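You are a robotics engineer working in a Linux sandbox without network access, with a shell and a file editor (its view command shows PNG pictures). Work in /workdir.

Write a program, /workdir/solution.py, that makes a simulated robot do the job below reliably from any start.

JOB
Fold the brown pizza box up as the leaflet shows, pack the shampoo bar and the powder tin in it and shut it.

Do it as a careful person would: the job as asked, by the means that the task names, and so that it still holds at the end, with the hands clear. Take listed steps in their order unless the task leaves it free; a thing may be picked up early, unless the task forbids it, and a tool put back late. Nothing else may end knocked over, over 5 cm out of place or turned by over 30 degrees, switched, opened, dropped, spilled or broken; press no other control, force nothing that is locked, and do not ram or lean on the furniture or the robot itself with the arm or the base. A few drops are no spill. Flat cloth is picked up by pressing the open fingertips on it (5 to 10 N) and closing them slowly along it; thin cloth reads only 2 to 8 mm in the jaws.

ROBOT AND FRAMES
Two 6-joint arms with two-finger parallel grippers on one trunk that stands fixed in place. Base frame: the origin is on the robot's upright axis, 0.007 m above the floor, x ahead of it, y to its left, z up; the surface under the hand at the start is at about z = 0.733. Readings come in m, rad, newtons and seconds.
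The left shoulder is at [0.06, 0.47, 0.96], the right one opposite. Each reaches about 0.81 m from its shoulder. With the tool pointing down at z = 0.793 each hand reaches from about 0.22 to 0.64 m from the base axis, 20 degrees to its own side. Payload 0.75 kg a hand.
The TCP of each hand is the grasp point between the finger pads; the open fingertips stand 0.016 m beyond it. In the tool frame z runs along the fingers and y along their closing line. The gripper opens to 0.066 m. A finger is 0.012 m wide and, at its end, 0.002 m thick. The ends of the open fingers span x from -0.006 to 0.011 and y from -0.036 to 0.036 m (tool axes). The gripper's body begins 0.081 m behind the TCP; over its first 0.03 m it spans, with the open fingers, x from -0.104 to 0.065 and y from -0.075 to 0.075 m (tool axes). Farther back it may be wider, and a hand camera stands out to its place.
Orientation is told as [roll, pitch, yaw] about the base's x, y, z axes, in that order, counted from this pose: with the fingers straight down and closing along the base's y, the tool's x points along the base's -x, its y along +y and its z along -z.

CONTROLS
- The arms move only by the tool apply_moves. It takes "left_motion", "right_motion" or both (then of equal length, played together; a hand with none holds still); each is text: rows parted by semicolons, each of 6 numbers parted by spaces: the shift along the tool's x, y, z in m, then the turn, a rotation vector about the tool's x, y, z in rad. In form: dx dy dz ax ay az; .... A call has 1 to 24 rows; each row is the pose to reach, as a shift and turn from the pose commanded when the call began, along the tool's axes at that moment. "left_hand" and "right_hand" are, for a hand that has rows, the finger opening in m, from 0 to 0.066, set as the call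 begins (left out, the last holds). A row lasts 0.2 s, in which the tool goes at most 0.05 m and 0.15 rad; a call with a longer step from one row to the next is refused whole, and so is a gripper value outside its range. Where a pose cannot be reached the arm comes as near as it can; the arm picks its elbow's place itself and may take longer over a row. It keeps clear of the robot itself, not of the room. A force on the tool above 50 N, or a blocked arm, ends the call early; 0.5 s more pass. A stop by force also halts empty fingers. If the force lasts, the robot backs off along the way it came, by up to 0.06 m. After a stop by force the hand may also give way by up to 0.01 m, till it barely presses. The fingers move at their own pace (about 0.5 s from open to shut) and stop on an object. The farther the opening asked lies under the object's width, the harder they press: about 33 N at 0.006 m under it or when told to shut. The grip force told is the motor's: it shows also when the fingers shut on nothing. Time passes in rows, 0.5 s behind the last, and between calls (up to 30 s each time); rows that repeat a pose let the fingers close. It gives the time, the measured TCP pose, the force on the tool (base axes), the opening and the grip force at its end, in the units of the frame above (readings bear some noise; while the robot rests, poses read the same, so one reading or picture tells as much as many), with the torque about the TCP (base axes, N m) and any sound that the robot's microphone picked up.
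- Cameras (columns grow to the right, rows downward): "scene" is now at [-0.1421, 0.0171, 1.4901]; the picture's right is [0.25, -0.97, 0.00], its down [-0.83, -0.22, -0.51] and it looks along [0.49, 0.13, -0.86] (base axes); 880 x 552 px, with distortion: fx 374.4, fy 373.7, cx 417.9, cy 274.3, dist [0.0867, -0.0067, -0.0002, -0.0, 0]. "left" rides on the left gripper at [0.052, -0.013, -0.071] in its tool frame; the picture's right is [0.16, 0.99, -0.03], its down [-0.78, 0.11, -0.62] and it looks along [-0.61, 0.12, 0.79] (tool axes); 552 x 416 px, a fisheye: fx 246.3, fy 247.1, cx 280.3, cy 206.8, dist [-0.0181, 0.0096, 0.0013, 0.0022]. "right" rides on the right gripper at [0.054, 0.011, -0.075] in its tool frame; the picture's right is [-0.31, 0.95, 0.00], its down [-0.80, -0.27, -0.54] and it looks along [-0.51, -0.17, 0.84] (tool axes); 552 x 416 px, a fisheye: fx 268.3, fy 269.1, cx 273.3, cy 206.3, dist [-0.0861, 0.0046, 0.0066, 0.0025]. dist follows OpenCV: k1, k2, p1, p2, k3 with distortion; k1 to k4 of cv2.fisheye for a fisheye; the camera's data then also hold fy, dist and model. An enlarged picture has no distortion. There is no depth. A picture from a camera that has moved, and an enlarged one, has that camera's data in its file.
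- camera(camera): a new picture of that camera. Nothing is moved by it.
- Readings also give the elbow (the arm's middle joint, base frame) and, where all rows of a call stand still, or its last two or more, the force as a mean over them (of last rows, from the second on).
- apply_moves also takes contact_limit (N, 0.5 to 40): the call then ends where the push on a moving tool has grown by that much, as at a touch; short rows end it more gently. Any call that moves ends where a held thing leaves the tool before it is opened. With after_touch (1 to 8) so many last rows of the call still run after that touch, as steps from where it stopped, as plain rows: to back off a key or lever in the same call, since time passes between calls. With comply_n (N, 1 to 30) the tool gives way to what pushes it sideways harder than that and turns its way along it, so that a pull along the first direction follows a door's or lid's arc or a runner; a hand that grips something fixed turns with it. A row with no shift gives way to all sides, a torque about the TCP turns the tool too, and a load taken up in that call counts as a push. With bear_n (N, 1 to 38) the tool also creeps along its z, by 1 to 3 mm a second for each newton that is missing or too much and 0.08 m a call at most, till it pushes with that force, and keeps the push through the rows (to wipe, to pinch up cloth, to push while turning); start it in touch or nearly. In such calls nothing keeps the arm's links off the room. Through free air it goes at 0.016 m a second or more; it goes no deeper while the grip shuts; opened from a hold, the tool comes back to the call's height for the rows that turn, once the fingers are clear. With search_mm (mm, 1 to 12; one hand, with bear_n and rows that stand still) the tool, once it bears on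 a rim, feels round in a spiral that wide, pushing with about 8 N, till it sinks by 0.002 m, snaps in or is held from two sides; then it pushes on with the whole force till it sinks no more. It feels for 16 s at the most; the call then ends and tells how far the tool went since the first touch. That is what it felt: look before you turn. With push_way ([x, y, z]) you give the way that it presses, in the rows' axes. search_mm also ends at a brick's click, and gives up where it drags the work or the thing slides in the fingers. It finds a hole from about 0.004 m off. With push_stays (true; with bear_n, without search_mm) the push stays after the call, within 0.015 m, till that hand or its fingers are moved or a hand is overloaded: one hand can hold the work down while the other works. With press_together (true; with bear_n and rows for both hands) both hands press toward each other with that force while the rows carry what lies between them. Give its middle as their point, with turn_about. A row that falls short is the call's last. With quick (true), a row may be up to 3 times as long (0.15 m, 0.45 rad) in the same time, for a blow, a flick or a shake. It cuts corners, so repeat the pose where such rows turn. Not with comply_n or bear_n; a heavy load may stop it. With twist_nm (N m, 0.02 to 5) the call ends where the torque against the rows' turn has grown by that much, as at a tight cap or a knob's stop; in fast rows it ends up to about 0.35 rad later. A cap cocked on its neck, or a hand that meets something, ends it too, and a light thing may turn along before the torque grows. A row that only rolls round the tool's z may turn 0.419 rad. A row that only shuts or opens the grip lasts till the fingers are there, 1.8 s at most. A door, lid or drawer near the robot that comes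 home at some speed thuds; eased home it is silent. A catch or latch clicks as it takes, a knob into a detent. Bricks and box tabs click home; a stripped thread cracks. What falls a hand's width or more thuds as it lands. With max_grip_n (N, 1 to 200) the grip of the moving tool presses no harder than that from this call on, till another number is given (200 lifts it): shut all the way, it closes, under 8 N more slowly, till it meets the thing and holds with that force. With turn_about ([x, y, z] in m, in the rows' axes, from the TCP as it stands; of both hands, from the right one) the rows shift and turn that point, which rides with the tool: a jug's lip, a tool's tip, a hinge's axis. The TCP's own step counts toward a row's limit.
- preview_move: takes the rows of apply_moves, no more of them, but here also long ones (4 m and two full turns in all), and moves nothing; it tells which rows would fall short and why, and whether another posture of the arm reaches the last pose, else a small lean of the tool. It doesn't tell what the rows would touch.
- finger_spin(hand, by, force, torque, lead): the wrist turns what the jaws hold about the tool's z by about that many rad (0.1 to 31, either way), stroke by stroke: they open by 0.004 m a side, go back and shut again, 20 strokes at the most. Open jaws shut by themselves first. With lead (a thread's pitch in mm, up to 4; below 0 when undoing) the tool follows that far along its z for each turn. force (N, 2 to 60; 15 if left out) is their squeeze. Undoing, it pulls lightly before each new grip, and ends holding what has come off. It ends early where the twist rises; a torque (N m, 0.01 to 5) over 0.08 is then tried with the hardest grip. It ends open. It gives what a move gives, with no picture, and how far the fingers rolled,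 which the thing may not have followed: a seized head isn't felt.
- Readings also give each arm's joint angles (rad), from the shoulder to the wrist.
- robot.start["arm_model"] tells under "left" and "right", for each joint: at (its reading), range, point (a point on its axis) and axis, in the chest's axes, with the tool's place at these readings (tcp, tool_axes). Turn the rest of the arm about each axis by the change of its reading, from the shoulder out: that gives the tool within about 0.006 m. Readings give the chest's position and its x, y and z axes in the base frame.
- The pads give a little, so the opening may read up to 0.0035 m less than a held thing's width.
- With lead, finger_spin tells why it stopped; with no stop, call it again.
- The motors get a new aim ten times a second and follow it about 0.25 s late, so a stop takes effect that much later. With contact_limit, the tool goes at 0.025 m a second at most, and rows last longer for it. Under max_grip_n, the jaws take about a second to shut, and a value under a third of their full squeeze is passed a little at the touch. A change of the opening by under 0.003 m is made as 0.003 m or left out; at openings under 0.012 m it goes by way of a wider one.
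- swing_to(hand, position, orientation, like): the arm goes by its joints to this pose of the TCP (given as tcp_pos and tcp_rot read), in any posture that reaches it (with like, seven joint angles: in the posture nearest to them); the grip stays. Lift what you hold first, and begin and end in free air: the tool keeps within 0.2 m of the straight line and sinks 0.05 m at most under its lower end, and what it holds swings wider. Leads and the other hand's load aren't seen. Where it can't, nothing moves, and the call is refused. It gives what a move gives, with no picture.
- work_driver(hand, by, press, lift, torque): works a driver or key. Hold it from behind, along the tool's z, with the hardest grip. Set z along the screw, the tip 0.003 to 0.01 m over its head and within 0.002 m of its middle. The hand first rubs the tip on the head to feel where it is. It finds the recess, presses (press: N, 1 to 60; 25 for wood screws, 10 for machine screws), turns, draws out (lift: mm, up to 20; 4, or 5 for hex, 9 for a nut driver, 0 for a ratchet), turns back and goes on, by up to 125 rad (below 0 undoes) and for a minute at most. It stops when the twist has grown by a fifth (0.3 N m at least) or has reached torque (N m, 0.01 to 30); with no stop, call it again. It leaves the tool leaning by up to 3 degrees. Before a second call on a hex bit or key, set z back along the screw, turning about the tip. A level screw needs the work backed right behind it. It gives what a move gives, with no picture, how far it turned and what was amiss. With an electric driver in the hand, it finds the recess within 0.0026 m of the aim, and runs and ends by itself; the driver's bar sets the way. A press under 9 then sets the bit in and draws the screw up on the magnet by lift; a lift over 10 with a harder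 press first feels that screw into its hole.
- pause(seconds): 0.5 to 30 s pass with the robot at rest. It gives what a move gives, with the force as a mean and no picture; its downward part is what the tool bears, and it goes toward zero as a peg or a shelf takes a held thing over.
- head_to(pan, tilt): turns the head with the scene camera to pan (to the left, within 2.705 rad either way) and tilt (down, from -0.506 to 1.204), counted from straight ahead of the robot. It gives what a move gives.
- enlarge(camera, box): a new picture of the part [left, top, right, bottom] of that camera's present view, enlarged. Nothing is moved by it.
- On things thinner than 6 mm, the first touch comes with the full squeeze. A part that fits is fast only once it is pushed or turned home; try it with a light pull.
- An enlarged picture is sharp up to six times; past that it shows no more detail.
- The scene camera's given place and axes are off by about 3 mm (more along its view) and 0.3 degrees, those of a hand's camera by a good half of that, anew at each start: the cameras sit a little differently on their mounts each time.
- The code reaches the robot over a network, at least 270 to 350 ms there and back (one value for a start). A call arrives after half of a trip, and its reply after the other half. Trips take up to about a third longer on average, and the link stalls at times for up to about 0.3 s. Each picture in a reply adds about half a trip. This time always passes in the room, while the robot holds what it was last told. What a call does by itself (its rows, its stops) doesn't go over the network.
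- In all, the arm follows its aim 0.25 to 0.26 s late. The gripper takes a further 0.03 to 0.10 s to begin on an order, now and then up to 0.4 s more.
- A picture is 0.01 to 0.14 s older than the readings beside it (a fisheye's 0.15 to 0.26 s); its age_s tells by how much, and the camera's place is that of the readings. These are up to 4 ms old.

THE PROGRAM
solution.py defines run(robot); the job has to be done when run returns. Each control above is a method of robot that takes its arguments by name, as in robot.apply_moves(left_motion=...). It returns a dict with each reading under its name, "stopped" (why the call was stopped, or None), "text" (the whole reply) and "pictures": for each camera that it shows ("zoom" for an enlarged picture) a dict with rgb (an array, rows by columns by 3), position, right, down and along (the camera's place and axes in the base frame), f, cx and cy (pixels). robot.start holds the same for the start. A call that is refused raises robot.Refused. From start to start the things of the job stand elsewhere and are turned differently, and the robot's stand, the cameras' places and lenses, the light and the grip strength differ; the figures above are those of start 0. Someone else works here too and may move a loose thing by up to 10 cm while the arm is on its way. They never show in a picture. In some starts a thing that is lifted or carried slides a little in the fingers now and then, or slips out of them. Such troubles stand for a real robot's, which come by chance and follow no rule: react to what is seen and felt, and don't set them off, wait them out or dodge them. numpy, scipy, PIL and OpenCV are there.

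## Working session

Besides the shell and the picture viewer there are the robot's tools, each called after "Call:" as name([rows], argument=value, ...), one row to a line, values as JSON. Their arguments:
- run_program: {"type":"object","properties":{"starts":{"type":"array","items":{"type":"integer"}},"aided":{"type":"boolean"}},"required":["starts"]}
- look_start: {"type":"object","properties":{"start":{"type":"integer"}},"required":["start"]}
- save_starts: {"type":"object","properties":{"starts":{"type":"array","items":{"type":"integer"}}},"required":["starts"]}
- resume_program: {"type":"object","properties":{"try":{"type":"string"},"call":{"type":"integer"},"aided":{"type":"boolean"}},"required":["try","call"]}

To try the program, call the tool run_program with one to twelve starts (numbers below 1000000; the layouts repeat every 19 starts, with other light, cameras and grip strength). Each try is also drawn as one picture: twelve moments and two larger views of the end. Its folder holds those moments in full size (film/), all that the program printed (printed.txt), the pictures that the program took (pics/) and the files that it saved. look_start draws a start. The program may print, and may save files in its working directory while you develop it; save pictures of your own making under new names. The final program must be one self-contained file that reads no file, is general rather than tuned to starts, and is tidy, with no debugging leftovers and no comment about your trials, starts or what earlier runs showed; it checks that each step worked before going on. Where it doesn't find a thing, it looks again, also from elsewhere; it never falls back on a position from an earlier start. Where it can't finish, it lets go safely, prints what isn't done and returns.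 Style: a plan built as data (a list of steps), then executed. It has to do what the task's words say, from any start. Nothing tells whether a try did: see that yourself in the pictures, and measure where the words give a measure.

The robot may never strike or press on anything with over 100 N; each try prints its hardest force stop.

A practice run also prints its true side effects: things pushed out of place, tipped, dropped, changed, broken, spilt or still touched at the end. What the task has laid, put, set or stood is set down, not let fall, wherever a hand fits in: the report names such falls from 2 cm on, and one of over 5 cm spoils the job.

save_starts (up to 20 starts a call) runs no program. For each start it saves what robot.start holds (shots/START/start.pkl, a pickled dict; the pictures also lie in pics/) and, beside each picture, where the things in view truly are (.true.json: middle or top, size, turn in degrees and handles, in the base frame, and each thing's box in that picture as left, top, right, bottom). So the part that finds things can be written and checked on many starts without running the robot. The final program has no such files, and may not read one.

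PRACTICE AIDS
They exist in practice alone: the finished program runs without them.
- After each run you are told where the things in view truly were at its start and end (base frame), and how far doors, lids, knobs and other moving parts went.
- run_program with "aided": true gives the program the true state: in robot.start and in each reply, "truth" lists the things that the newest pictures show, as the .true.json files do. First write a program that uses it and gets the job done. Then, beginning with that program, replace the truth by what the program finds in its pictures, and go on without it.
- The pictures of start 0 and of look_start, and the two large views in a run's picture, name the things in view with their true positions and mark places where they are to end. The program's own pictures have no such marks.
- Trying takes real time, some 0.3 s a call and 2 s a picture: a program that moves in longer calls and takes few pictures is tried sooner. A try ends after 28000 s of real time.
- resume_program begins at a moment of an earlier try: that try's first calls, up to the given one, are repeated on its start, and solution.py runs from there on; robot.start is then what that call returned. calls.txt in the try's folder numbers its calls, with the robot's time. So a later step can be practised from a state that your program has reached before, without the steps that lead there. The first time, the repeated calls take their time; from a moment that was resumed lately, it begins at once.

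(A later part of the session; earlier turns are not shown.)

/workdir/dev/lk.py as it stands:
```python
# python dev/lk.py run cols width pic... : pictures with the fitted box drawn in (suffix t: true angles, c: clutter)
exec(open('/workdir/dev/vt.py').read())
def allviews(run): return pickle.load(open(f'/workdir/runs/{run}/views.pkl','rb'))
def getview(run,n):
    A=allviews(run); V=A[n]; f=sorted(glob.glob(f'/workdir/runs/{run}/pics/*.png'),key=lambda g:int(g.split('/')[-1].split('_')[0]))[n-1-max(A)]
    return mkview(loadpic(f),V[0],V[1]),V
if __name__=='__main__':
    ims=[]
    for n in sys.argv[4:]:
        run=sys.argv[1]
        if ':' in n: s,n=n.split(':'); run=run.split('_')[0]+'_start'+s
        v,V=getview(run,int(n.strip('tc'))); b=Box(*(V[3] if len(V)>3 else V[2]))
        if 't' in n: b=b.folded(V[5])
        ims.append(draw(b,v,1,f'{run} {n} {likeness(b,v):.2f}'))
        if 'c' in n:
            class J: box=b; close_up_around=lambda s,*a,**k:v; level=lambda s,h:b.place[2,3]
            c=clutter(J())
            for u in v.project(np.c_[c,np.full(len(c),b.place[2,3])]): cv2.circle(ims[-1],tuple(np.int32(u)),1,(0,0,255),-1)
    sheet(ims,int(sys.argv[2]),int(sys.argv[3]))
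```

```bash
cd /workdir && cat src/30_box.py src/40_vision.py src/50_job.py
```

```text
# ------------------------------------------------------------------------------------- the box
# The box's own axes start on the table under the middle of its base: x goes to the far side and
# y to the front wall. Outlines are those of the flat blank and begin with the panel's crease.

Panel = namedtuple('Panel', 'parent crease outline')
CARD = 3.0
HALF_WIDTH, HALF_LENGTH, WALL = 81.5, 76.6, 48.0
EAR_CREASE, ROLL_CREASE, FRONT_EDGE, LID_CREASE, FLAP_CREASE = 73.3, 131.4, 177.5, -124.6, -267.7
SIDES, ENDS = {'far': 1, 'near': -1}, {'front': 1, 'back': -1}


def blank_panels():
    def strip(parent, crease, start, end, half, end_half):
        return Panel(parent, crease,
                     np.array([(-half, start), (half, start), (end_half, end), (-end_half, end)]))

    panels = {
        'base': strip(None, None, -HALF_LENGTH, HALF_LENGTH, HALF_WIDTH, HALF_WIDTH),
        'front wall': strip('base', 'front wall', HALF_LENGTH, HALF_LENGTH + WALL, 82.3, 82.3),
        'wall top': strip('front wall', 'roll', HALF_LENGTH + WALL, ROLL_CREASE, 78.5, 78.5),
        'inner wall': strip('wall top', 'roll', ROLL_CREASE, FRONT_EDGE, 78.5, 76),
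        'back wall': strip('base', 'back wall', -HALF_LENGTH, LID_CREASE, HALF_WIDTH, HALF_WIDTH),
        'lid': strip('back wall', 'lid', LID_CREASE, FLAP_CREASE, 77, 77),
        'flap': strip('lid', 'flap', FLAP_CREASE, -306.8, 72.5, 61)}
    for side, sign in SIDES.items():
        for name, parent, outline in (
                ('side', 'base', [(81.5, -73.3), (81.5, 73.3), (129.6, 73.3), (129.6, -73.3)]),
                ('front ear', f'{side} side',
                 [(84.4, 73.3), (127.7, 73.3), (127.7, 112.5), (117.8, 132.9), (84.4, 132.9)]),
                ('back ear', f'{side} side',
                 [(84.4, -73.3), (127.7, -73.3), (127.7, -108), (118, -128.7), (84.4, -128.7)]),
                ('wing', 'lid', [(77, -260.5), (77, -130.5), (88, -133), (97, -140), (105.5, -151),
                                 (117.3, -174), (117.3, -245)])):
            name = f'{side} {name}'
            panels[name] = Panel(parent, name, np.array(outline) * (sign, 1))
    return panels


def outward_normals(outline):
    normals = unit(np.roll(outline, -1, axis=0) - outline) @ [[0, -1], [1, 0]]
    return normals * np.sign(normals[0] @ (outline[0] - outline.mean(axis=0)))


def half_planes(outline):
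    normals = outward_normals(outline)
    return np.resize(np.c_[normals, np.sum(normals * outline, axis=1)], (7, 3)).T


def within_panels(flat):
    """For each panel, which of its row of points (x, y of the flat blank) lie on it."""
    return (flat @ BOUNDS[:, :2] < BOUNDS[:, 2:]).all(axis=2)


def edge_samples(spacing=7):
    """Points along all outlines: each one's panel, place and outward normal."""
    rows = []
    for index, (_, _, outline) in enumerate(PANELS.values()):
        for start, end, normal in zip(outline, np.roll(outline, -1, 0), outward_normals(outline)):
            count = max(1, int(np.linalg.norm(end - start) / spacing))
            rows += [(index, *(start + (end - start) * (k + 0.5) / count), 0, *normal, 0)
                     for k in range(count)]
    rows = np.array(rows)
    return rows[:, 0].astype(int), rows[:, 1:4], rows[:, 4:]


PANELS = blank_panels()
CREASES = {name: (np.r_[outline[0], 0], np.cross(Z, np.r_[outward_normals(outline)[0], 0]))
           for name, (_, _, outline) in PANELS.items()}
BOUNDS = np.array([half_planes(panel.outline) for panel in PANELS.values()])
EDGE_PANEL, EDGE_POINT, EDGE_NORMAL = edge_samples()
EDGE_IS_CUT = ~within_panels((EDGE_POINT + EDGE_NORMAL)[None, :, :2]).any(axis=0)


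class Box:
    """Where the box stands and how far each of its creases is folded."""

    def __init__(self, place, angles=None):
        self.place = place
        self.angles = angles or {panel.crease: 0.0 for panel in PANELS.values()}

    def at(self, point, axes=np.eye(3)):
        return self.place @ pose(point, axes)

    def way(self, vector):
        return self.place[:3, :3] @ vector

    def folded(self, angles):
        return Box(self.place, {**self.angles, **angles})

    def moved(self, place):
        return Box(place, self.angles)

    def frames(self):
        """For each panel, the pose that takes its flat outline to the middle of its card."""
        frames = {}
        for name, panel in PANELS.items():
            point, axis = CREASES[name]
            parent = frames[panel.parent] if panel.parent else self.at(CARD / 2 * Z)
            frames[name] = parent @ swung(point, axis * self.angles[panel.crease])
        return frames

    def stack(self):
        return np.array(list(self.frames().values()))

    def edge_points(self, chosen, flat):
        frames = self.stack()[EDGE_PANEL[chosen]]
        return np.einsum('nij,...nj->...ni', frames[:, :3, :3], flat) + frames[:, :3, 3]

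    def outline(self):
        return self.edge_points(slice(None), EDGE_POINT)

    def first_hit(self, eye, points):
        """What share of the way to each point the line of sight goes before it meets card."""
        frames = self.stack()
        local = (np.r_[[eye], points] - frames[:, None, :3, 3]) @ frames[:, :3, :3]
        start, way = local[:, :1], local[:, 1:] - local[:, :1]
        share = (np.sign(start[..., 2]) * CARD / 2 - start[..., 2]) / (way[..., 2] + 1e-9)
        met = within_panels((start + share[..., None] * way)[..., :2]) & (share > 0)
        return np.where(met, share, np.inf).min(axis=0)


# ------------------------------------------------------------------------------ seeing the box

PLATE = (np.eye(4), np.array([[(-400, -700, 700)], [(179, 700, 834)]], float))
EDGE_BLEED = 0.55
SLIDING, LEVEL, FLOATING = (0, 1, 5), (0, 1, 2, 5), (0, 1, 2, 3, 4, 5)

Edges = namedtuple('Edges', 'chosen flat pixels normals weights cuts')


def sample(image, pixels):
    return map_coordinates(image, [pixels[..., 1], pixels[..., 0]], order=1, mode='nearest')


def blurred(image, sigma):
    return cv2.GaussianBlur(image, (0, 0), sigma)


class View:
    """A picture with its camera's pose and lens, and the robot's blocks that stand in its way."""

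    def __init__(self, rgb, place, lens, screens=()):
        self.rgb, self.place, self.lens, self.screens = np.float32(rgb), place, lens, screens
        self.eye, self.size = place[:3, 3], np.array(rgb.shape[1::-1])
        flute = np.ones((1 + 2 * int(lens['f'] / 650),) * 2)
        red, _, blue = cv2.split(blurred(cv2.morphologyEx(self.rgb, cv2.MORPH_OPEN, flute), 0.7))
        cast = np.percentile((red / (blue + 1))[red >= 0.5 * np.percentile(red, 90)], 25)
        self.brown = (red - cast * blue) / (blurred(cv2.dilate(red, np.ones((13, 13))), 4) + 25)
        lit = np.float32(red > 0.45 * np.percentile(red, 90))
        self.card = np.clip(4 * self.brown / np.percentile(self.brown, 92) - 2, -lit, 1)

    def moved(self, place, screens):
        """The same camera at another place, to tell what it would have in sight."""
        other = copy.copy(self)
        other.place, other.eye, other.screens = place, place[:3, 3], screens
        return other

    def project(self, points):
        x, y, z = np.moveaxis(carry(inverse(self.place), points), -1, 0)
        radius, k = np.hypot(x, y) + 1e-9, self.lens.get('dist', (0, 0))
        if self.lens.get('model') == 'fisheye':
            slant = np.arctan2(radius, z)
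        else:
            slant, k = radius / np.maximum(z, 1), k[:2]
        scale = slant * np.polyval([*k[::-1], 1], slant ** 2) / radius
        return np.stack([self.lens['cx'] + self.lens['f'] * scale * x,
                         self.lens['cy'] + self.lens.get('fy', self.lens['f']) * scale * y], -1)

    def onto_level(self, points, height):
        """Where the lines of sight through some points meet a level plane."""
        rays = points - self.eye
        return self.eye + rays * (height - self.eye[2]) / rays[..., 2:]

    def shows(self, points):
        """Which points lie within the picture and not behind the robot."""
        pixels = self.project(points)
        seen = ((pixels > 5) & (pixels < self.size - 6)).all(axis=1)
        if self.lens.get('model') == 'fisheye':
            seen &= np.linalg.norm(pixels - self.size / 2, axis=1) < 0.48 * self.size[0]
        for place, corners in self.screens:
            eye = carry(inverse(place), self.eye)
            shares = (corners - eye)[:, None] / (carry(inverse(place), points) - eye + 1e-9)[:, None]
            enter, leave = shares.min(axis=0).max(axis=2), shares.max(axis=0).min(axis=2)
            seen &= ~((0 < enter) & (enter < np.minimum(leave, 1))).any(axis=1)
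        return seen

    def from_above(self, centre, reach, grain):
        """The same sight as a map of a level plane, with x down its rows and y along them."""
        counts = np.int32(np.array(reach) / grain)
        grid = np.mgrid[-counts[0]:counts[0] + 1, -counts[1]:counts[1] + 1, :1][..., 0]
        pixels = np.float32(self.project(centre + grain * np.moveaxis(grid, 0, -1)))
        drop = self.eye - centre
        smooth = blurred(self.rgb, 0.35 * grain * self.lens['f'] / np.linalg.norm(drop))
        rgb = cv2.remap(smooth, pixels, None, cv2.INTER_LINEAR, borderMode=cv2.BORDER_REPLICATE)
        row, column = counts + drop[:2] / grain
        lens = {'f': drop[2] / grain, 'cx': column, 'cy': row}
        return View(rgb, pose(self.eye, np.stack([Y, X, -Z], axis=1)), lens, self.screens)


def visible_edges(box, view):
    """The outline points at which a brown face ends against a dark cut or the background.

    Where a cut shows against other card, `cuts` tells how many pixels wide it is.
    """
    frames = box.stack()
    eyes = np.einsum('pji,pj->pi', frames[:, :3, :3], view.eye - frames[:, :3, 3])
    sight = unit(eyes[EDGE_PANEL] - EDGE_POINT)
    flat = EDGE_POINT + np.sign(sight) * Z * CARD / 2
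    points = box.edge_points(slice(None), np.array([
        flat, flat + 1.5 * EDGE_NORMAL, flat + np.cross(Z, EDGE_NORMAL), flat * (1, 1, -1)]))
    in_front, behind = box.first_hit(view.eye, np.vstack(points[:2])).reshape(2, -1)
    cut_shows = EDGE_IS_CUT & (np.sum(sight * EDGE_NORMAL, axis=1) > 0.25)
    chosen = np.flatnonzero((cut_shows | np.isinf(behind)) & (in_front > 0.998)
                            & (np.abs(sight[:, 2]) > 0.08))
    chosen = chosen[view.shows(points[0, chosen])]
    pixels, beyond, along, across = view.project(points[:, chosen])
    normals = unit(along - pixels) @ [[0, 1], [-1, 0]]
    outward = np.where(cut_shows[chosen, None], across, beyond) - pixels
    widths = np.sum(outward * normals, axis=1)
    slant = np.sum(sight * np.cross(Z, EDGE_NORMAL), axis=1)[chosen]
    return Edges(chosen, flat[chosen], pixels, normals * np.sign(widths[:, None]),
                 np.sqrt(1 - slant ** 2), np.abs(widths) * np.isfinite(behind[chosen]))


def brown_drop(view, edges, offsets, span=1.2):
    """How much the brown falls off outward, at some offsets (pixels) from each edge point."""
    normals = edges.normals[:, None]
    pixels = (edges.pixels[:, None] + np.asarray(offsets)[:, None] * normals
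              + np.multiply.outer((-3, -1, 1, 3), normals @ [[0, 1], [-1, 0]]))
    inside, outside = sample(view.brown, np.array([pixels - span * normals, pixels + span * normals]))
    return np.mean(inside - outside, axis=0)


def agreement(box, view):
    """How well the picture bears out each visible edge point (0 to 1), and those points.

    A face in shade hardly stands out from its cut, but the card beyond the cut does.
    """
    edges = visible_edges(box, view)
    beyond = edges._replace(pixels=edges.pixels + edges.cuts[:, None] * edges.normals,
                            normals=-edges.normals * (edges.cuts[:, None] > 0))
    drops = np.hstack([brown_drop(view, side, (-1, 0, 1), span=2) for side in (edges, beyond)])
    return np.clip(drops.max(axis=1) / np.where(edges.cuts > 0, 0.065, 0.1), 0, 1), edges


def support(box, view, par=0.4):
    agree, edges = agreement(box, view)
    return (agree - np.where(edges.cuts > 0, 0.45, par)) @ edges.weights


def cover(box, view):
    """By what area the card outweighs the background within the box's silhouette."""
    inside = np.zeros(view.card.shape, np.uint8)
    for frame, (_, _, outline) in zip(box.stack(), PANELS.values()):
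        corners = np.vstack([np.insert(outline, 2, z, axis=1) for z in (-CARD / 2, CARD / 2)])
        cv2.fillPoly(inside, [cv2.convexHull(np.int32(view.project(carry(frame, corners)) + 0.5))], 1)
    grain = np.linalg.norm(box.place[:3, 3] - view.eye) / view.lens['f']
    return view.card[inside > 0].sum() * grain ** 2


def likeness(box, view):
    agree, edges = agreement(box, view)
    return agree @ edges.weights / (edges.weights.sum() + 3)


def pulled(box, view, edges, targets, freedoms, creases, slack):
    """The box, changed so that its edges pass through the target pixels."""
    def changed(numbers):
        motion = np.zeros(6)
        motion[list(freedoms)] = numbers[:len(freedoms)]
        angles = {name: box.angles[name] + by for name, by in zip(creases, numbers[len(freedoms):])}
        return box.moved(box.place @ nudge(motion)).folded(angles)

    def misses(numbers):
        pixels = view.project(changed(numbers).edge_points(edges.chosen, edges.flat))
        return np.r_[np.sum((pixels - targets) * edges.normals, axis=1) * edges.weights,
                     0.03 * numbers]

    start = np.zeros(len(freedoms) + len(creases))
    return changed(least_squares(misses, start, loss='cauchy', f_scale=slack, max_nfev=15).x)


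def fitted(box, view, freedoms=SLIDING, creases=(), reaches=(20, 12, 6, 3)):
    """Draws the box onto the nearby edges of a picture, in rounds of shrinking reach (pixels)."""
    for reach in reaches:
        edges = visible_edges(box, view)
        offsets = np.linspace(-reach, reach, 49)
        drop = brown_drop(view, edges, offsets) * (1 - 0.3 * (offsets / max(reach, 12)) ** 2)
        best = offsets[drop.argmax(axis=1)]
        found = (drop.max(axis=1) > 0.035) & (np.abs(best) < reach)
        edges = Edges(*(part[found] for part in edges))
        targets = edges.pixels + (best[found, None] + EDGE_BLEED) * edges.normals
        box = pulled(box, view, edges, targets, freedoms, creases, reach / 5)
    return box


def searched(box, view, turns, freedoms=SLIDING):
    """Looks for the box all over a picture, turned by each of some angles."""
    slope = -np.dstack(np.gradient(blurred(view.brown, 2))[::-1])
    slope /= np.linalg.norm(slope, axis=2, keepdims=True) + 0.015
    margin = view.size // 2
    slope = np.pad(slope, [(margin[1],) * 2, (margin[0],) * 2, (0, 0)])
    trials = []
    for angle in turns:
        turned = box.moved(box.at((0, 0, 0), turn(angle * Z)))
        edges = visible_edges(turned, view)
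        stencil = np.zeros((*view.brown.shape, 2), np.float32)
        stencil[tuple(np.int32(edges.pixels.round()).T[::-1])] = edges.normals
        _, score, _, spot = cv2.minMaxLoc(cv2.matchTemplate(slope, stencil, cv2.TM_CCORR))
        trials.append((score, turned, edges, spot - margin))
    _, turned, edges, shift = max(trials, key=lambda trial: trial[0])
    return pulled(turned, view, edges, edges.pixels + shift, freedoms, (), 1000)


def scanned(box, view, crease, low, high):
    """The box with one crease at the angle, within limits, that suits the picture best."""
    def merit(trial):
        surprise = min(abs(trial.angles[crease] - box.angles[crease]), 40)
        return support(trial, view, 0.7) + cover(trial, view) / 25 - surprise / 20

    angles = np.arange(low, high + 1, 1 if crease in ('back wall', 'lid', 'roll') else 2)
    return max(box, *(box.folded({crease: angle}) for angle in angles), key=merit)


# ---------------------------------------------------------------------- looking and calibrating

BENCH = np.array([420, -50, 742.])
HEAD_POSES = ((0, 0.95), (-0.4, 0.85), (0.4, 0.85))
GOOD_LIKENESS, FINE_LIKENESS = 0.6, 0.87
OVER_WALLS = 80
KEPT_BEND = 0.62
ARM_PLAY = np.repeat([0.5, 0.12], 3)

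Sighting = namedtuple('Sighting', 'arm joints hand scale')


class Job:
    """The robot and what is known of the work."""

    def __init__(self, robot):
        self.link = Link(robot)
        self.arms = self.left, self.right = self.link.left, self.link.right
        self.head_poses = itertools.cycle(HEAD_POSES)
        self.scene_fix, self.calibrated = np.eye(4), False
        self.box = self.overview = self.clutter = self.stand = self.goal = None
        self.bends, self.goods, self.picks = {}, {}, []

    def level(self, height):
        return self.box.place[2, 3] + height

    def lifted(self, place, height=OVER_WALLS):
        return shifted(place, max(0, self.level(height) - place[2, 3]) * Z)

    def expect(self, angles):
        self.box = self.box.folded(angles)

    def overbend(self, crease, usual):
        """How far to bend a crease so that it rests upright, going by how it sprang back before."""
        if crease in self.bends and self.box.angles[crease] > 70:
            usual = self.bends[crease] + (90 - self.box.angles[crease]) / KEPT_BEND
        self.bends[crease] = min(usual, 174)
        return self.bends[crease]

    def view(self, picture, fix):
        axes = np.stack([picture[key] for key in ('right', 'down', 'along')], axis=1)
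        place = pose(np.array(picture['position']) * 1000, Rotation.from_matrix(axes).as_matrix())
        screens = [PLATE, *self.left.screens(), *self.right.screens()]
        return View(picture['rgb'], fix @ place, picture, screens)

    def picture(self, camera):
        return self.link.call('camera', camera=camera)['pictures'][camera]

    def hand_view(self, arm):
        hand = shifted(arm.tip, arm.drop * Z) @ arm.mount
        return self.view(self.picture(arm.name), hand @ inverse(arm.reading))

    def survey(self):
        self.overview = self.view(self.picture('scene'), self.scene_fix)
        return self.overview

    def turn_head(self):
        pan, tilt = next(self.head_poses)
        self.link.call('head_to', pan=pan, tilt=tilt)
        self.survey()

    def close_up(self, points, margin=14):
        """An enlarged picture of the scene that takes in the given points."""
        pixels, size = self.overview.project(points), self.overview.size
        low, high = pixels.min(axis=0) - margin, pixels.max(axis=0) + margin
        half = np.clip(max((high - low) / size), 1 / 6, 1) * size / 2
        middle = np.clip((low + high) / 2, half, size - half)
        frame = [int(edge) for edge in (*(middle - half), *(middle + half))]
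        reply = self.link.call('enlarge', camera='scene', box=frame)
        return self.view(reply['pictures']['zoom'], self.scene_fix)

    def close_up_around(self, middle, reach):
        return self.close_up(middle + np.r_[reach, 0] * [(-1, -1, 0), (-1, 1, 0), (1, 0, 0)], 4)

    def box_view(self):
        return self.close_up(self.box.outline())

    def seek(self, turns):
        """Finds the box roughly, wherever on the bench it is."""
        middle = np.r_[BENCH[:2], self.box.place[2, 3]]
        plan = self.survey().from_above(middle, (400, 800), 4)
        box = searched(self.box, plan, turns)
        self.box = fitted(searched(box, plan, (-2, 0, 2)), self.overview, reaches=(5, 3, 2))

    def look(self, ranges=None):
        """Measures where the box stands, and the given creases within their ranges of angles."""
        ranges, freedoms = ranges or {}, SLIDING if self.calibrated else LEVEL
        wall, lid = self.box.angles['back wall'], self.box.angles['lid']
        if wall > 0:
            ranges = {'back wall': (wall - 20, min(wall + 15, 90)), 'lid': (lid - 4, lid + 4), **ranges}
        for _ in range(3):
            view = self.box_view()
            box = fitted(self.box, view, freedoms)
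            for _ in range(2):
                for crease, limits in ranges.items():
                    box = scanned(box, view, crease, *limits)
                box = fitted(box, view, freedoms, list(ranges), (6, 3))
                if likeness(box, view) > FINE_LIKENESS:
                    break
            if likeness(box, view) > GOOD_LIKENESS:
                self.box = box
                return box
            self.seek(range(-48, 49, 4))
        raise Trouble('the box is not to be made out')


def find_blank(job):
    job.turn_head()
    for arm in job.arms:
        arm.settle()
        arm.park()
    job.box = Box(pose(BENCH))
    job.seek(range(-180, 180, 4))
    job.look()


def certainty(blank, view, hand):
    """A matrix that scales an error of the hand's pose by how surely its camera would show it."""
    edges = visible_edges(blank, view)
    points = carry(inverse(hand), blank.edge_points(edges.chosen, edges.flat))
    slopes = edges.weights * np.array([
        np.sum((view.project(carry(hand @ nudge(step), points)) - edges.pixels) * edges.normals, 1)
        for step in np.eye(6)])
    doubt = np.linalg.inv(slopes @ slopes.T + 1e-4 * np.eye(6)) + np.diag(ARM_PLAY ** 2)
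    return np.linalg.cholesky(np.linalg.inv(doubt)).T


def viewpoints(job, arm, count=8):
    """Poses from which the hand's camera sees the blank well, in very different postures."""
    camera = job.view(job.link.robot.start['pictures'][arm.name], inverse(arm.first_reading))
    choices = []
    for x, y, height, forward, outward, spin in np.random.default_rng(0).uniform(
            (320, -330, 70, -25, -5, -160), (410, 150, 190, 10, 45, 160), (1000, 6)):
        place = pose((x, y, job.box.place[2, 3] + height),
                     upright(forward, -arm.sense * outward, spin))
        joints = arm.joints_for(place)
        if arm.leeway(place) > 0.25 and joints[4] * np.cos(joints[3]) > 0.3 and len(choices) < 300:
            view = camera.moved(place @ camera.place, [PLATE, (place, hand_blocks(WIDE_OPEN))])
            choices.append((np.linalg.det(certainty(job.box, view, place)), joints))
    if len(choices) < 4 * count:
        raise Trouble(f'the {arm.name} hand has no good view of the blank')
    choices.sort(key=lambda choice: -choice[0])
    postures = np.array([joints for _, joints in choices[:len(choices) // 4]])
    chosen = [postures[0]]
    while len(chosen) < count:
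        apart = np.linalg.norm((postures[:, None] - chosen) * (2, 2, 2, 2, 2, 1), axis=2)
        chosen.append(postures[apart.min(axis=1).argmax()])
    return [arm.pose_at(joints) for joints in sorted(chosen, key=lambda joints: joints[5])]


def solve_offsets(job, sightings, blank):
    """Fits the arms' joint offsets, their cameras' mounts and the blank's pose to the sightings.

    Returns the blank's pose and by how many standard errors each sighting disagrees.
    """
    spread = np.r_[np.tile(np.repeat([0.02, 0.05, 1.5, 0.2], 3), 2), 15, 15, 10, 1]

    def adopt(numbers):
        numbers = numbers * spread
        for arm, own in zip(job.arms, numbers[:24].reshape(2, 12)):
            arm.offsets, arm.mount = own[:6], nudge(own[6:])
        return blank @ pose(numbers[24:27], turn(numbers[27] * Z))

    def misses(numbers):
        place = adopt(numbers)
        return np.concatenate([
            scale @ difference(place @ hand, arm.pose_at(joints + arm.offsets) @ arm.mount)
            for arm, joints, hand, scale in sightings] + [numbers])

    result = least_squares(misses, np.zeros(28), loss='soft_l1', f_scale=2, max_nfev=20)
    return adopt(result.x), np.sqrt(np.mean(result.fun[:-28].reshape(-1, 6) ** 2, axis=1))


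def calibrate(job):
    """Uses the flat blank as a target to bring both arms and the scene camera into agreement."""
    before = blank = job.look()
    sightings, misses = [], [np.inf]
    for arm in (job.right, job.left):
        for place in viewpoints(job, arm):
            arm.travel(place, grip=WIDE_OPEN)
            arm.settle()
            view, hand = job.hand_view(arm), arm.tip @ arm.mount
            guesses = blank, searched(blank, view, (-4, 0, 4), FLOATING)
            seen = max((fitted(guess, view, FLOATING, (), (24, 16, 10, 6, 3, 2))
                        for guess in guesses), key=lambda box: support(box, view))
            if support(seen, view) > 20 and likeness(seen, view) > GOOD_LIKENESS:
                sightings.append(Sighting(arm, arm.joints_for(arm.reading),
                                          inverse(seen.place) @ hand, certainty(seen, view, hand)))
                found, misses = solve_offsets(job, sightings, before.place)
                blank = blank.moved(found)
        arm.park()
    view = job.box_view()
    drift = np.abs(difference(before.place, fitted(before, view).place)).max()
    fewest = min(sum(sighting.arm is arm for sighting in sightings) for arm in job.arms)
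    job.calibrated = drift < 1 and fewest >= 5 and np.median(misses) < 3
    if job.calibrated:
        apparent = fitted(before, view, FLOATING, (), (8, 4, 3, 2))
        job.scene_fix = blank.place @ inverse(apparent.place) @ job.scene_fix
        job.box = blank
        job.survey()
```

```bash
cd /workdir && cat src/20_robot.py
```

```text
# --------------------------------------------------------------------------------------- robot

SHOULDERS = {'left': np.array([60, 470, 960.]), 'right': np.array([60, -470, 960.])}
UPPER_ARM, FOREARM, ELBOW_SKEW = 305.85, 300.0, 0.196
TCP_TO_TIP = pose((3, 0, 16))
WRIST_TO_TIP = np.array([3, 0, 215.7])
JOINT_LOW = np.array([-3.05, -1.81, 0.035, -3.05, -1.83, -3.05])
JOINT_HIGH = np.array([3.05, 1.22, 3.1, 3.05, 2.19, 3.05])
JOINT_LAG = np.array([5.4, 12.5, 6.5, 2, 1.3, 6]) / 1000
JOINT_SAG = np.array([0, 9, -4, 0, 6, 0]) / 1000
JOINT_STIFFNESS = np.array([43, 265, 227, 78, 37, 10.4]) * 1000
WIDE_OPEN, FULL_SQUEEZE = 66, 200
ROWS_PER_CALL, ROW_STRIDE, ROW_SWIVEL = 24, 46, 8.2
HAND_BODY = (((-36, -78, -128), (30, 78, -97)), ((35, -26, -104), (63, 26, -76)),
             ((-107, -22, -166), (-43, 22, -121)), ((-36, -40, -216), (30, 40, -128)))
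FINGER_LEVELS = (0, 5, 10, 16, 22, 29, 36, 44, 53, 97)
NO_PUSH = np.zeros(3)

Stroke = namedtuple('Stroke', 'arm path push', defaults=[None])


def hand_blocks(opening):
    """Low and high corners of blocks that fill a hand's shape, in the fingertips' axes."""
    blocks = list(HAND_BODY)
    for start, end in zip(FINGER_LEVELS, FINGER_LEVELS[1:]):
        half, thick = (np.interp(end, (0, 53, 97), sizes) for sizes in ((5.5, 24, 28), (3, 24, 27)))
        for inner in (opening / 2, -opening / 2 - thick):
            blocks.append(((-half, inner, -end), (half, inner + thick, -start)))
    return np.array(blocks, float).swapaxes(0, 1)


class Arm:
    """One arm. Its poses are those of the point between the fingertips."""

    def __init__(self, link, name):
        self.link, self.name = link, name
        self.sense = 1 if name == 'right' else -1
        self.shoulder = SHOULDERS[name]
        self.rest = pose((300, -500 * self.sense, 1020), upright(0, 0, 0))
        self.offsets, self.mount, self.drop = np.zeros(6), np.eye(4), 0
        self.lead, self.push = np.zeros(6), NO_PUSH
        self.command = self.aim = self.first_reading = self.reading
        self.wanted = self.joints_for(self.aim)

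    def told(self, key):
        return np.array(self.link.reply[f'{self.name}_{key}'], float)

    @property
    def reading(self):
        axes = Rotation.from_euler('xyz', self.told('tcp_rot')).as_matrix() @ upright(0, 0, 0)
        return pose(self.told('tcp_pos') * 1000, axes) @ TCP_TO_TIP

    @property
    def tip(self):
        """Where the fingertips truly are."""
        return shifted(self.pose_at(self.joints_for(self.reading) + self.offsets), -self.drop * Z)

    @property
    def miss(self):
        return self.tip[:3, 3] - self.aim[:3, 3]

    @property
    def opening(self):
        return float(self.told('gripper_width')) * 1000

    def chain(self, joints):
        """Each joint's axis and a point on it, and the pose of the fingertips."""
        angles = np.degrees(joints + (0, ELBOW_SKEW, -ELBOW_SKEW, 0, 0, 0))
        ways = (self.sense * Z, Y, Y, self.sense * Z, Y, self.sense * Z)
        axes, point, lines = np.eye(3), self.shoulder, []
        for angle, way, length in zip(angles, ways, (0, UPPER_ARM, FOREARM, 0, 0, 0)):
            lines.append((axes @ way, point))
            axes = axes @ turn(angle * way)
            point = point + length * axes[:, 2]
        return np.array(lines), pose(point + axes @ WRIST_TO_TIP, axes)

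    def pose_at(self, joints):
        return self.chain(joints)[1]

    def screens(self):
        """Poses and corners of blocks that cover the hand and the arm's two links."""
        lines = self.chain(self.joints_for(self.tip))[0]
        links = [(pose(start, pointing(end - start, lines[1, 0])),
                  np.array([[(-half, -half, -half)], [(half, half, FOREARM + half)]]))
                 for start, end, half in zip(lines[1:3, 1], lines[2:4, 1], (62, 40))]
        return [(self.tip, hand_blocks(self.opening) + [[[-3]], [[3]]]), *links]

    def stretch(self, place):
        """How far a pose takes the wrist from the shoulder."""
        return np.linalg.norm(carry(place, -WRIST_TO_TIP) - self.shoulder)

    def drawn_in(self, place):
        """A pose, brought toward the shoulder on its own level if it lies beyond reach."""
        wrist = carry(place, -WRIST_TO_TIP) - self.shoulder
        excess = np.hypot(*wrist[:2]) - np.sqrt((UPPER_ARM + FOREARM - 4) ** 2 - wrist[2] ** 2)
        return shifted(place, -max(excess, 0) * unit(wrist * (1, 1, 0)))

    def joints_for(self, place):
        wrist = carry(place, -WRIST_TO_TIP) - self.shoulder
        straightness = (wrist @ wrist - UPPER_ARM ** 2 - FOREARM ** 2) / (2 * UPPER_ARM * FOREARM)
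        bend = np.arccos(np.clip(straightness, -1, 1))
        waist = np.arctan2(wrist[1], wrist[0])
        upper = (np.arctan2(np.hypot(*wrist[:2]), wrist[2])
                 - np.arctan2(FOREARM * np.sin(bend), UPPER_ARM + FOREARM * np.cos(bend)))
        hand = (turn(np.degrees(waist) * Z) @ turn(np.degrees(upper + bend) * Y)).T @ place[:3, :3]
        return np.array([self.sense * waist, upper - ELBOW_SKEW, bend + ELBOW_SKEW,
                         self.sense * np.arctan2(hand[1, 2], hand[0, 2]),
                         np.arccos(np.clip(hand[2, 2], -1, 1)),
                         self.sense * np.arctan2(hand[2, 1], -hand[2, 0])])

    def leeway(self, place):
        """Least angle (rad) by which a pose stays off the joints' ends and a straight arm."""
        joints = self.joints_for(place)
        return min(*(joints - JOINT_LOW), *(JOINT_HIGH - joints),
                   joints[2] - ELBOW_SKEW - 0.1, joints[4] - 0.05)

    def roomiest(self, choices, points):
        """Of some axes, the first that leave the joints room at all the points, else the best."""
        return max(choices, key=lambda axes: min(0.25, *(self.leeway(pose(point, axes))
                                                         for point in points)))

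    def orders_for(self, path, push):
        """What to command so that the soft joints follow a path and end pushing as asked."""
        push = self.push if push is None else np.asarray(push, float)
        orders = []
        for place, force in zip(path, np.linspace(self.push, push, len(path) + 1)[1:]):
            joints = self.joints_for(shifted(place, self.drop * Z))
            lines = self.chain(joints)[0]
            joints += np.cross(lines[:, 0], place[:3, 3] - lines[:, 1]) @ force / JOINT_STIFFNESS
            self.lead = np.clip(self.lead + 4 * (joints - self.wanted), -JOINT_LAG, JOINT_LAG)
            self.wanted = joints
            orders.append(self.pose_at(joints - self.offsets - JOINT_SAG + self.lead))
        self.aim, self.push = path[-1], push
        return orders

    def motion_for(self, orders):
        """The argument of apply_moves that takes this arm through some commanded poses."""
        start, *ends = (place @ inverse(TCP_TO_TIP) for place in (self.command, *orders))
        rows = [difference(start, end) * np.repeat([0.001, np.radians(1)], 3) for end in ends]
        return {f'{self.name}_motion': '; '.join(' '.join(map('{:.6f}'.format, row)) for row in rows)}

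    def renew_push(self):
        """Gives its last command again: a stop of either arm takes the push from both."""
        order, self.command = self.command, self.reading
        orders, = subdivided([[self.command, order]], ROW_STRIDE, ROW_SWIVEL, 2)
        self.link.call('apply_moves', **self.motion_for(orders))
        self.command = order

    def move(self, *path, push=None, grip=None, squeeze=FULL_SQUEEZE, **pace):
        """Goes through the poses in straight lines; with none it stays and works the grip."""
        jaws = None if grip is None else {f'{self.name}_hand': min(grip, WIDE_OPEN) / 1000,
                                          'max_grip_n': squeeze}
        self.link.play(Stroke(self, path or [self.aim], push), jaws=jaws, **pace)

    def grip_card(self, *path, **manner):
        """Shuts the jaws on the faces of a panel."""
        self.move(*path, grip=0, **manner)
        if not 0.6 < self.opening < 16:
            raise Trouble('the card is not between the fingers')

    def travel(self, *path, grip=None):
        """Goes through free air, rolling the hand the way round that its wrist allows."""
        route, path = [], list(map(self.drawn_in, path))
        for start, end in zip((self.aim, *path), path):
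            rolls = self.joints_for(start)[5], self.joints_for(end)[5]
            tilt = unit(np.cross(start[:3, 2], end[:3, 2])) * np.degrees(
                np.arccos(np.clip(start[:3, 2] @ end[:3, 2], -1, 1)))
            way = end[:3, 3] - start[:3, 3]
            count = 1 + int(max(np.linalg.norm(way) / 35, np.linalg.norm(tilt) / 5,
                                abs(rolls[1] - rolls[0]) / 0.11))
            for share in np.arange(1, count) / count:
                joints = self.joints_for(pose(start[:3, 3] + share * way,
                                              turn(share * tilt) @ start[:3, :3]))
                joints[5] = np.interp(share, (0, 1), rolls)
                joints[1:3] += np.array([-0.5, 1]) * max(0, 0.35 - joints[2])
                route.append(self.pose_at(joints))
            route.append(end)
        self.move(*route, push=NO_PUSH, grip=grip, stride=42, swivel=7.8)

    def settle(self):
        """Comes at the aim with every joint from a known side, to tell what is truly commanded."""
        aim = self.aim
        aside = self.pose_at(self.joints_for(aim) - 2.5 * JOINT_LAG * (1, 1, -1, 1, 1, 1))
        self.move(aside, aside, aim, aim, aim)
        self.command = self.pose_at(self.joints_for(self.reading) - JOINT_SAG + self.lead)

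    def give_way(self, unloaded):
        """Takes up the pose in which a broken-off move has left the arm."""
        self.aim, self.push = self.tip, NO_PUSH
        if unloaded:
            self.command = self.reading

    def gauge(self):
        """Learns its error in height from a touch on something that lies exactly at the aim."""
        self.drop = np.clip(self.drop + self.miss[2], -4, 4)

    def hop(self, target, level, grip=None):
        """Rises to a height, crosses over and comes down to a pose in free air."""
        above = [shifted(place, (level - place[2, 3]) * Z)
                 for place in (self.aim, target) if place[2, 3] < level - 1]
        self.travel(*above, target, grip=grip)
        self.settle()

    def park(self):
        if not np.allclose(self.aim, self.rest):
            self.travel(self.rest)

    def unwind(self):
        """Parks the arm, by way of its joints if its wrist has come to bend the other way."""
        joints = np.delete(self.told('joint angles'), 2)
        if np.abs(joints - self.joints_for(self.reading)).max() > 1:
            self.link.call('swing_to', hand=self.name, position=(self.rest[:3, 3] / 1000).tolist(),
                           orientation=[0, 0, 0],
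                           like=np.insert(self.joints_for(self.rest), 2, 0).tolist())
            self.give_way(unloaded=True)
        self.park()


class Link:
    """The robot's controls: both arms, moved alone or together, and the cameras."""

    def __init__(self, robot):
        self.robot, self.reply = robot, robot.start
        self.left, self.right = Arm(self, 'left'), Arm(self, 'right')
        self.clicks = 0

    def call(self, control, **arguments):
        try:
            reply = getattr(self.robot, control)(**arguments)
        except self.robot.Refused as refusal:
            raise Trouble(f'{control} was refused: {refusal}') from refusal
        self.reply = {**self.reply, **reply}
        self.clicks += str(reply.get('heard')).count('click')
        return reply

    def play(self, *strokes, jaws=None, stride=30, swivel=5.7, rows=1):
        """Plays the strokes together, with at least so many rows from one pose to the next."""
        arms = [stroke.arm for stroke in strokes]
        paths = subdivided([[stroke.arm.aim, *stroke.path] for stroke in strokes],
                           stride, swivel, rows)
        for arm, path in zip(arms, paths):
            if max(map(arm.stretch, path)) > UPPER_ARM + FOREARM + 1:
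                raise Trouble(f'the work is out of reach of the {arm.name} hand')
        orders = [stroke.arm.orders_for(path, stroke.push) for stroke, path in zip(strokes, paths)]
        while orders[0]:
            orders = subdivided([[arm.command, *rest] for arm, rest in zip(arms, orders)],
                                ROW_STRIDE, ROW_SWIVEL)
            done = self.send(arms, [rest[:ROWS_PER_CALL] for rest in orders], jaws or {})
            orders, jaws = [rest[done:] for rest in orders], None
        for arm in arms:
            if np.linalg.norm(arm.miss) > 25:
                arm.give_way(unloaded=True)
                raise Trouble(f'the {arm.name} hand did not get where it was sent')

    def send(self, arms, orders, jaws):
        """One call of apply_moves. Returns how many of its rows are done with."""
        motions = ChainMap(*(arm.motion_for(rows) for arm, rows in zip(arms, orders)))
        reply = self.call('apply_moves', **motions, **jaws)
        stop = reply['stopped'] or ''
        ending = stop or ''.join(re.findall(r'\w+ hand out of reach.*', reply['text']))
        row = re.search(r'row (\d+)', ending)
        done = int(row[1]) if row else len(orders[0])
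        for arm, rows in zip(arms, orders):
            arm.command = arm.reading if stop or ending and not arm.push.any() else rows[done - 1]
        if 'left the tool' in stop:
            for arm in {self.left, self.right} - set(arms):
                arm.renew_push()
            return max(done - 1, 1)
        if not ending or re.search(r'short by 0\.00\d* m and 0\.0(?:[0-3]\d*)? rad', ending):
            return done
        for arm in (self.left, self.right) if stop else arms:
            arm.give_way(unloaded=bool(stop))
        raise Trouble(ending)
```

```bash
cd /workdir && for s in 3 4 14 13 2 12; do echo "== $s"; grep -n "^S\|^L" runs/068_start$s/log.txt | sed -n '/roll and lock/,$p' | grep "front_locked\|^[0-9]*:S.*\(see that\|roll and\|shut\)\|stays_shut" | cut -c1-230 | head -12; done; cat /tmp/t.py; cat dev/tail.py | head -120
```

```text
== 3
383:S403 t801 roll and lock the front wall | [ 377. -180.  735.] -179.0 top=1 fs=75 ns=78 ffe=80 nfe=78 fbe=81 nbe=80 fw=42 roll=1
556:S571 t1179 see that the front wall holds | [ 366. -153.  735.] 179.0 top=95 fs=90 ns=90 ffe=90 nfe=90 fbe=86 nbe=86 fw=89 roll=90 bw=36 fwi=90 nwi=87 flap=60
565:S579 t1195 roll and lock the front wall | [ 365. -152.  735.] 179.0 top=95 fs=90 ns=90 ffe=90 nfe=90 fbe=85 nbe=85 fw=89 roll=90 bw=36 fwi=90 nwi=87 flap=60
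== 4
375:S393 t770 roll and lock the front wall | [ 372. -176.  746.] -177.0 top=1 fs=75 ns=78 ffe=80 nfe=79 fbe=81 nbe=80 fw=42 roll=1
562:S575 t1174 see that the front wall holds | [369. -46. 746.] -177.0 top=95 fs=90 ns=90 ffe=90 nfe=90 fbe=85 nbe=86 fw=89 roll=90 bw=20 lid=4 fwi=92 nwi=86 flap=60
571:S583 t1192 roll and lock the front wall | [368. -45. 746.] -177.0 top=95 fs=90 ns=90 ffe=90 nfe=90 fbe=85 nbe=85 fw=89 roll=90 bw=36 lid=4 fwi=92 nwi=86 flap=60
== 14
338:S355 t702 roll and lock the front wall | [ 371. -178.  749.] -178.0 top=1 fs=76 ns=81 ffe=79 nfe=78 fbe=81 nbe=80 fw=42 roll=1
515:S527 t1092 see that the front wall holds | [367. -20. 749.] -177.0 top=95 fs=90 ns=90 ffe=90 nfe=90 fbe=86 nbe=86 fw=89 roll=90 bw=35 fwi=93 nwi=90 flap=60
524:S535 t1109 roll and lock the front wall | [365. -18. 749.] -177.0 top=95 fs=90 ns=90 ffe=90 nfe=90 fbe=85 nbe=85 fw=89 roll=90 bw=36 fwi=93 nwi=90 flap=60
== 13
342:S359 t720 roll and lock the front wall | [ 374. -183.  735.] -178.0 top=1 fs=78 ns=84 ffe=80 nfe=79 fbe=81 nbe=80 fw=41 roll=1
== 2
393:S411 t786 roll and lock the front wall | [ 377. -181.  741.] -178.0 top=1 fs=75 ns=76 ffe=80 nfe=79 fbe=80 nbe=80 fw=40 roll=1
613:S626 t1273 see that the front wall holds | [370. -45. 744.] -177.0 top=91 fs=89 ns=89 ffe=90 nfe=90 fbe=83 nbe=85 fw=89 roll=90 bw=20 lid=6 fwi=90 nwi=94 flap=60
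671:S696 t1416 shut the lid | [368. -43. 741.] -177.0 top=91 fs=89 ns=89 ffe=90 nfe=90 fbe=82 nbe=82 fw=89 roll=90 bw=48 lid=29 fwi=90 nwi=94 flap=60
== 12
351:S369 t759 roll and lock the front wall | [ 373. -176.  738.] -177.0 top=1 fs=76 ns=81 ffe=81 nfe=79 fbe=81 nbe=81 fw=41 roll=1
617:S633 t1372 see that the front wall holds | [369. -65. 738.] -176.0 top=95 fs=90 ns=90 ffe=90 nfe=90 fbe=85 nbe=85 fw=89 roll=90 bw=31 fwi=91 nwi=88 flap=61
626:S641 t1390 roll and lock the front wall | [368. -64. 738.] -175.0 top=95 fs=90 ns=90 ffe=90 nfe=90 fbe=85 nbe=85 fw=89 roll=90 bw=32 fwi=91 nwi=88 flap=61
846:S854 t1837 see that the front wall holds | [ 373. -173.  737.] -176.0 top=93 fs=90 ns=90 ffe=90 nfe=90 fbe=82 nbe=82 fw=89 roll=90 bw=24 lid=-2 fwi=90 nwi=85 flap=60
861:S869 t1886 roll and lock the front wall | [ 371. -103.  737.] -177.0 top=93 fs=90 ns=90 ffe=90 nfe=90 fbe=82 nbe=82 fw=89 roll=90 bw=24 lid=-2 fwi=90 nwi=85 flap=60
exec(open('/workdir/dev/lk.py').read().split("if __name__")[0])
def redo(a):
    run,n=a; v,V=getview(run,n); k=list(V[4])[0]
    class J(Job):
        def __init__(s): s.box=Box(*V[2]); s.calibrated=True
        def box_view(s): return v
    j=J(); side_upright(k.split()[0])(j); b=j.box
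    return f"{run[9:]} "+' '.join(f'{b.angles[c]:.0f}/{V[5][c]:.0f}' for c in b.angles if c and c.startswith(k.split()[0]) and 'wing' not in c)
from multiprocessing import Pool
for side in 'far side','near side':
    jobs=[(r.split('/')[-1],n) for r in sorted(glob.glob('/workdir/runs/067*')) for n,V in allviews(r.split('/')[-1]).items() if len(V)>4 and V[4] and side in V[4] and V[2][1][side]==80]
    print(side,'; '.join(Pool(2).map(redo,jobs)))


# ---- development tail
import pickle,time,sys,traceback
np.set_printoptions(precision=1,suppress=True,linewidth=200)
_f=open('log.txt','w')
def log(*a): print(*a,file=_f,flush=True)
TR={}; VIEWS={}; NP=[0]; NC=[0]; STATES={}; JOB=[None]; FRESH=set()
NAMES={'far side':'left side','near side':'right side','far front ear':'left front ear','near front ear':'right front ear','far back ear':'left back ear','near back ear':'right back ear','front wall':'front wall','roll':'inner wall','back wall':'back wall','lid':'lid','far wing':'left lid wing','near wing':'right lid wing','flap':'lid flap'}
SHORT=dict(zip(NAMES,'fs ns ffe nfe fbe nbe fw roll bw lid fwi nwi flap'.split()))
def note(r):
    if r.get('truth'): FRESH.clear()
    for t in r.get('truth') or []:
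        n=t['name'].replace('brown pizza ','').replace('box ',''); TR[n]=t; FRESH.add(n)
def tang(k):
    g=lambda n:TR.get(n,{}).get('now',0) or 0
    return (g('wall top')+g('inner wall'))/2 if k=='roll' else g(NAMES[k])
def tbox():
    if 'box' not in TR: return ''
    return f"{np.array(TR['box']['centre'])*1000} {TR['box'].get('yaw')}"
def angs(): return f"top={TR.get('wall top',{}).get('now',0):.0f} "+' '.join(f"{SHORT[k]}={tang(k):.0f}" for k in NAMES if abs(tang(k))>=1)
LAST={}
_call=Link.call
def call(s,c,**k):
    r=_call(s,c,**k); NP[0]+=len(r.get('pictures') or {}); NC[0]+=1; note(r)
    if c=='apply_moves' and JOB[0] and JOB[0].box is not None:
        job=JOB[0]; f=sys._getframe(1); st=[]
        while f and f.f_code.co_name!='perform':
            if f.f_code.co_name not in('send','play','move'): st.append(f'{f.f_code.co_name}:{f.f_lineno-f.f_code.co_firstlineno}')
            f=f.f_back
        out=f" m{NC[0]} {'/'.join(st[::-1][:2])}"
        for a in job.arms:
            if a.name+'_motion' in k:
                out+=f" {a.name[0]} {carry(inverse(job.box.place),a.tip[:3,3])} e{job.box.place[:3,:3].T@(a.tip[:3,3]-a.aim[:3,3])} r{job.box.place[:3,:3].T@turn_of(a.tip[:3,:3]@a.aim[:3,:3].T)} w{a.opening:.1f} F{np.round(a.told('contact_force')).astype(int)}"
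        ch={n:tang(n) for n in NAMES if abs(tang(n)-LAST.get(n,0))>1.5}; LAST.update(ch)
        out+=' '+' '.join(f'{SHORT[n]}={v:.0f}' for n,v in ch.items())
        if 'roll' in ch or 'lock_front' in out: out+=f" top={TR.get('wall top',{}).get('now',0):.0f}"+''.join('*'+SHORT[n] for n in list(NAMES)[:4]+['front wall','roll'] if NAMES[n] not in FRESH)
        if 'box' in TR:
            c=np.r_[np.array(TR['box']['centre'])*1000,TR['box'].get('yaw') or 0]
            if abs(c-LAST.get('box',0)).max()>1.5: LAST['box']=c; out+=f' box{c}'
        if r.get('heard'): out+=f" HEARD {r['heard']}"
        if r.get('stopped'): out+=' STOP '+r['stopped'][:90]
        for x in re.findall(r'hand out of reach.*?: (.*)',r['text']): out+=' SHORT '+x
        log(' '.join(out.split()).replace('[ ','[').replace('. ',' ').replace('.]',']'))
    return r
Link.call=call
_view=Job.view
def view(s,p,fix):
    v=_view(s,p,fix); VIEWS[NP[0]]=(fix,v.screens,s.box and (s.box.place,s.box.angles)); return v
Job.view=view
_look=Job.look
def look(s,ranges=None,*a,**k):
    t=time.process_time(); b=_look(s,ranges,*a,**k); VIEWS[NP[0]]+=((b.place,b.angles),ranges,{n:tang(n) for n in NAMES},dict(TR.get('box',{})))
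    e=np.r_[carry(b.place,(0,2,0))[:2]-np.array(TR['box']['centre'][:2])*1000,(heading(b.place[:,0])-(TR['box'].get('yaw') or 0))%360-180] if 'box' in TR else b.place[:3,3]
    log(f'L{NC[0]} pic{NP[0]} err{e}',' '.join(f'{SHORT[n]} {b.angles[n]:.0f}/{tang(n):.0f}' for n in ranges or {}),f'like {LIKE[0]:.2f} cpu{time.process_time()-t:.1f}'); return b
Job.look=look
LIKE=[0]; _like=likeness
def likeness(b,v): LIKE[0]=_like(b,v); return LIKE[0]
def freeze(job):
    d={k:v for k,v in job.__dict__.items() if k not in('link','arms','left','right','head_poses','overview','box')}
    d['stand']=d['stand'] and tuple(d['stand'])
    d=pickle.dumps(({k:({n:tuple(g) for n,g in v.items()} if k in('goods','packed') else v) for k,v in d.items()},job.box and (job.box.place,job.box.angles),[{k:v for k,v in a.__dict__.items() if k!='link'} for a in job.arms],
       {k:v for k,v in job.link.reply.items() if k not in('pictures','truth','text')},job.link.clicks,NC[0],TR)); return d
def thaw(robot,blob):
    d,box,arms,reply,clicks,NC[0],tr=pickle.loads(blob); TR.update(tr)
    for k,v in reply.items(): robot.start.setdefault(k,v)
    job=Job(robot); job.__dict__.update({k:({n:Thing(*g) for n,g in v.items()} if k in('goods','packed') else v) for k,v in d.items()}); job.box=Box(*box); job.link.clicks=clicks
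    for a,s in zip(job.arms,arms): a.__dict__.update(s)
    job.survey(); return job
_perform,_run,_Job=perform,run,Job
class Halt(Exception): pass
SKIP=[None]
def perform(job,step,begun):
    if SKIP[0] and step.name!=SKIP[0]: return True
    SKIP[0]=None
    STATES.setdefault(step.name,freeze(job)); pickle.dump(STATES,open('state.pkl','wb'))
    log(f"S{NC[0]} t{job.link.reply['time_s']:.0f} {step.name} | {tbox()} {angs()}")
    if UNTIL and step.name.startswith(UNTIL): raise Halt
    if 'before' in globals(): before(job,step)
    return _perform(job,step,begun)
def run(robot):
    t=robot.start['time_s']; SKIP[0],STATE=SAVED[min(SAVED,key=lambda k:abs(k-t))] if t>1 else (None,None)
    note(robot.start); job=JOB[0]=thaw(robot,STATE) if STATE else _Job(robot)
    globals()['Job']=lambda robot:job
    try:
        with contextlib.suppress(Halt): _run(robot)
        if 'extra' in globals(): extra(job)
    except Exception: print(traceback.format_exc()[-900:])
    log(f"S{NC[0]} t{job.link.reply['time_s']:.0f} end | {tbox()} {angs()} cpu {time.process_time():.0f}")
    pickle.dump(VIEWS,open('views.pkl','wb'))
```

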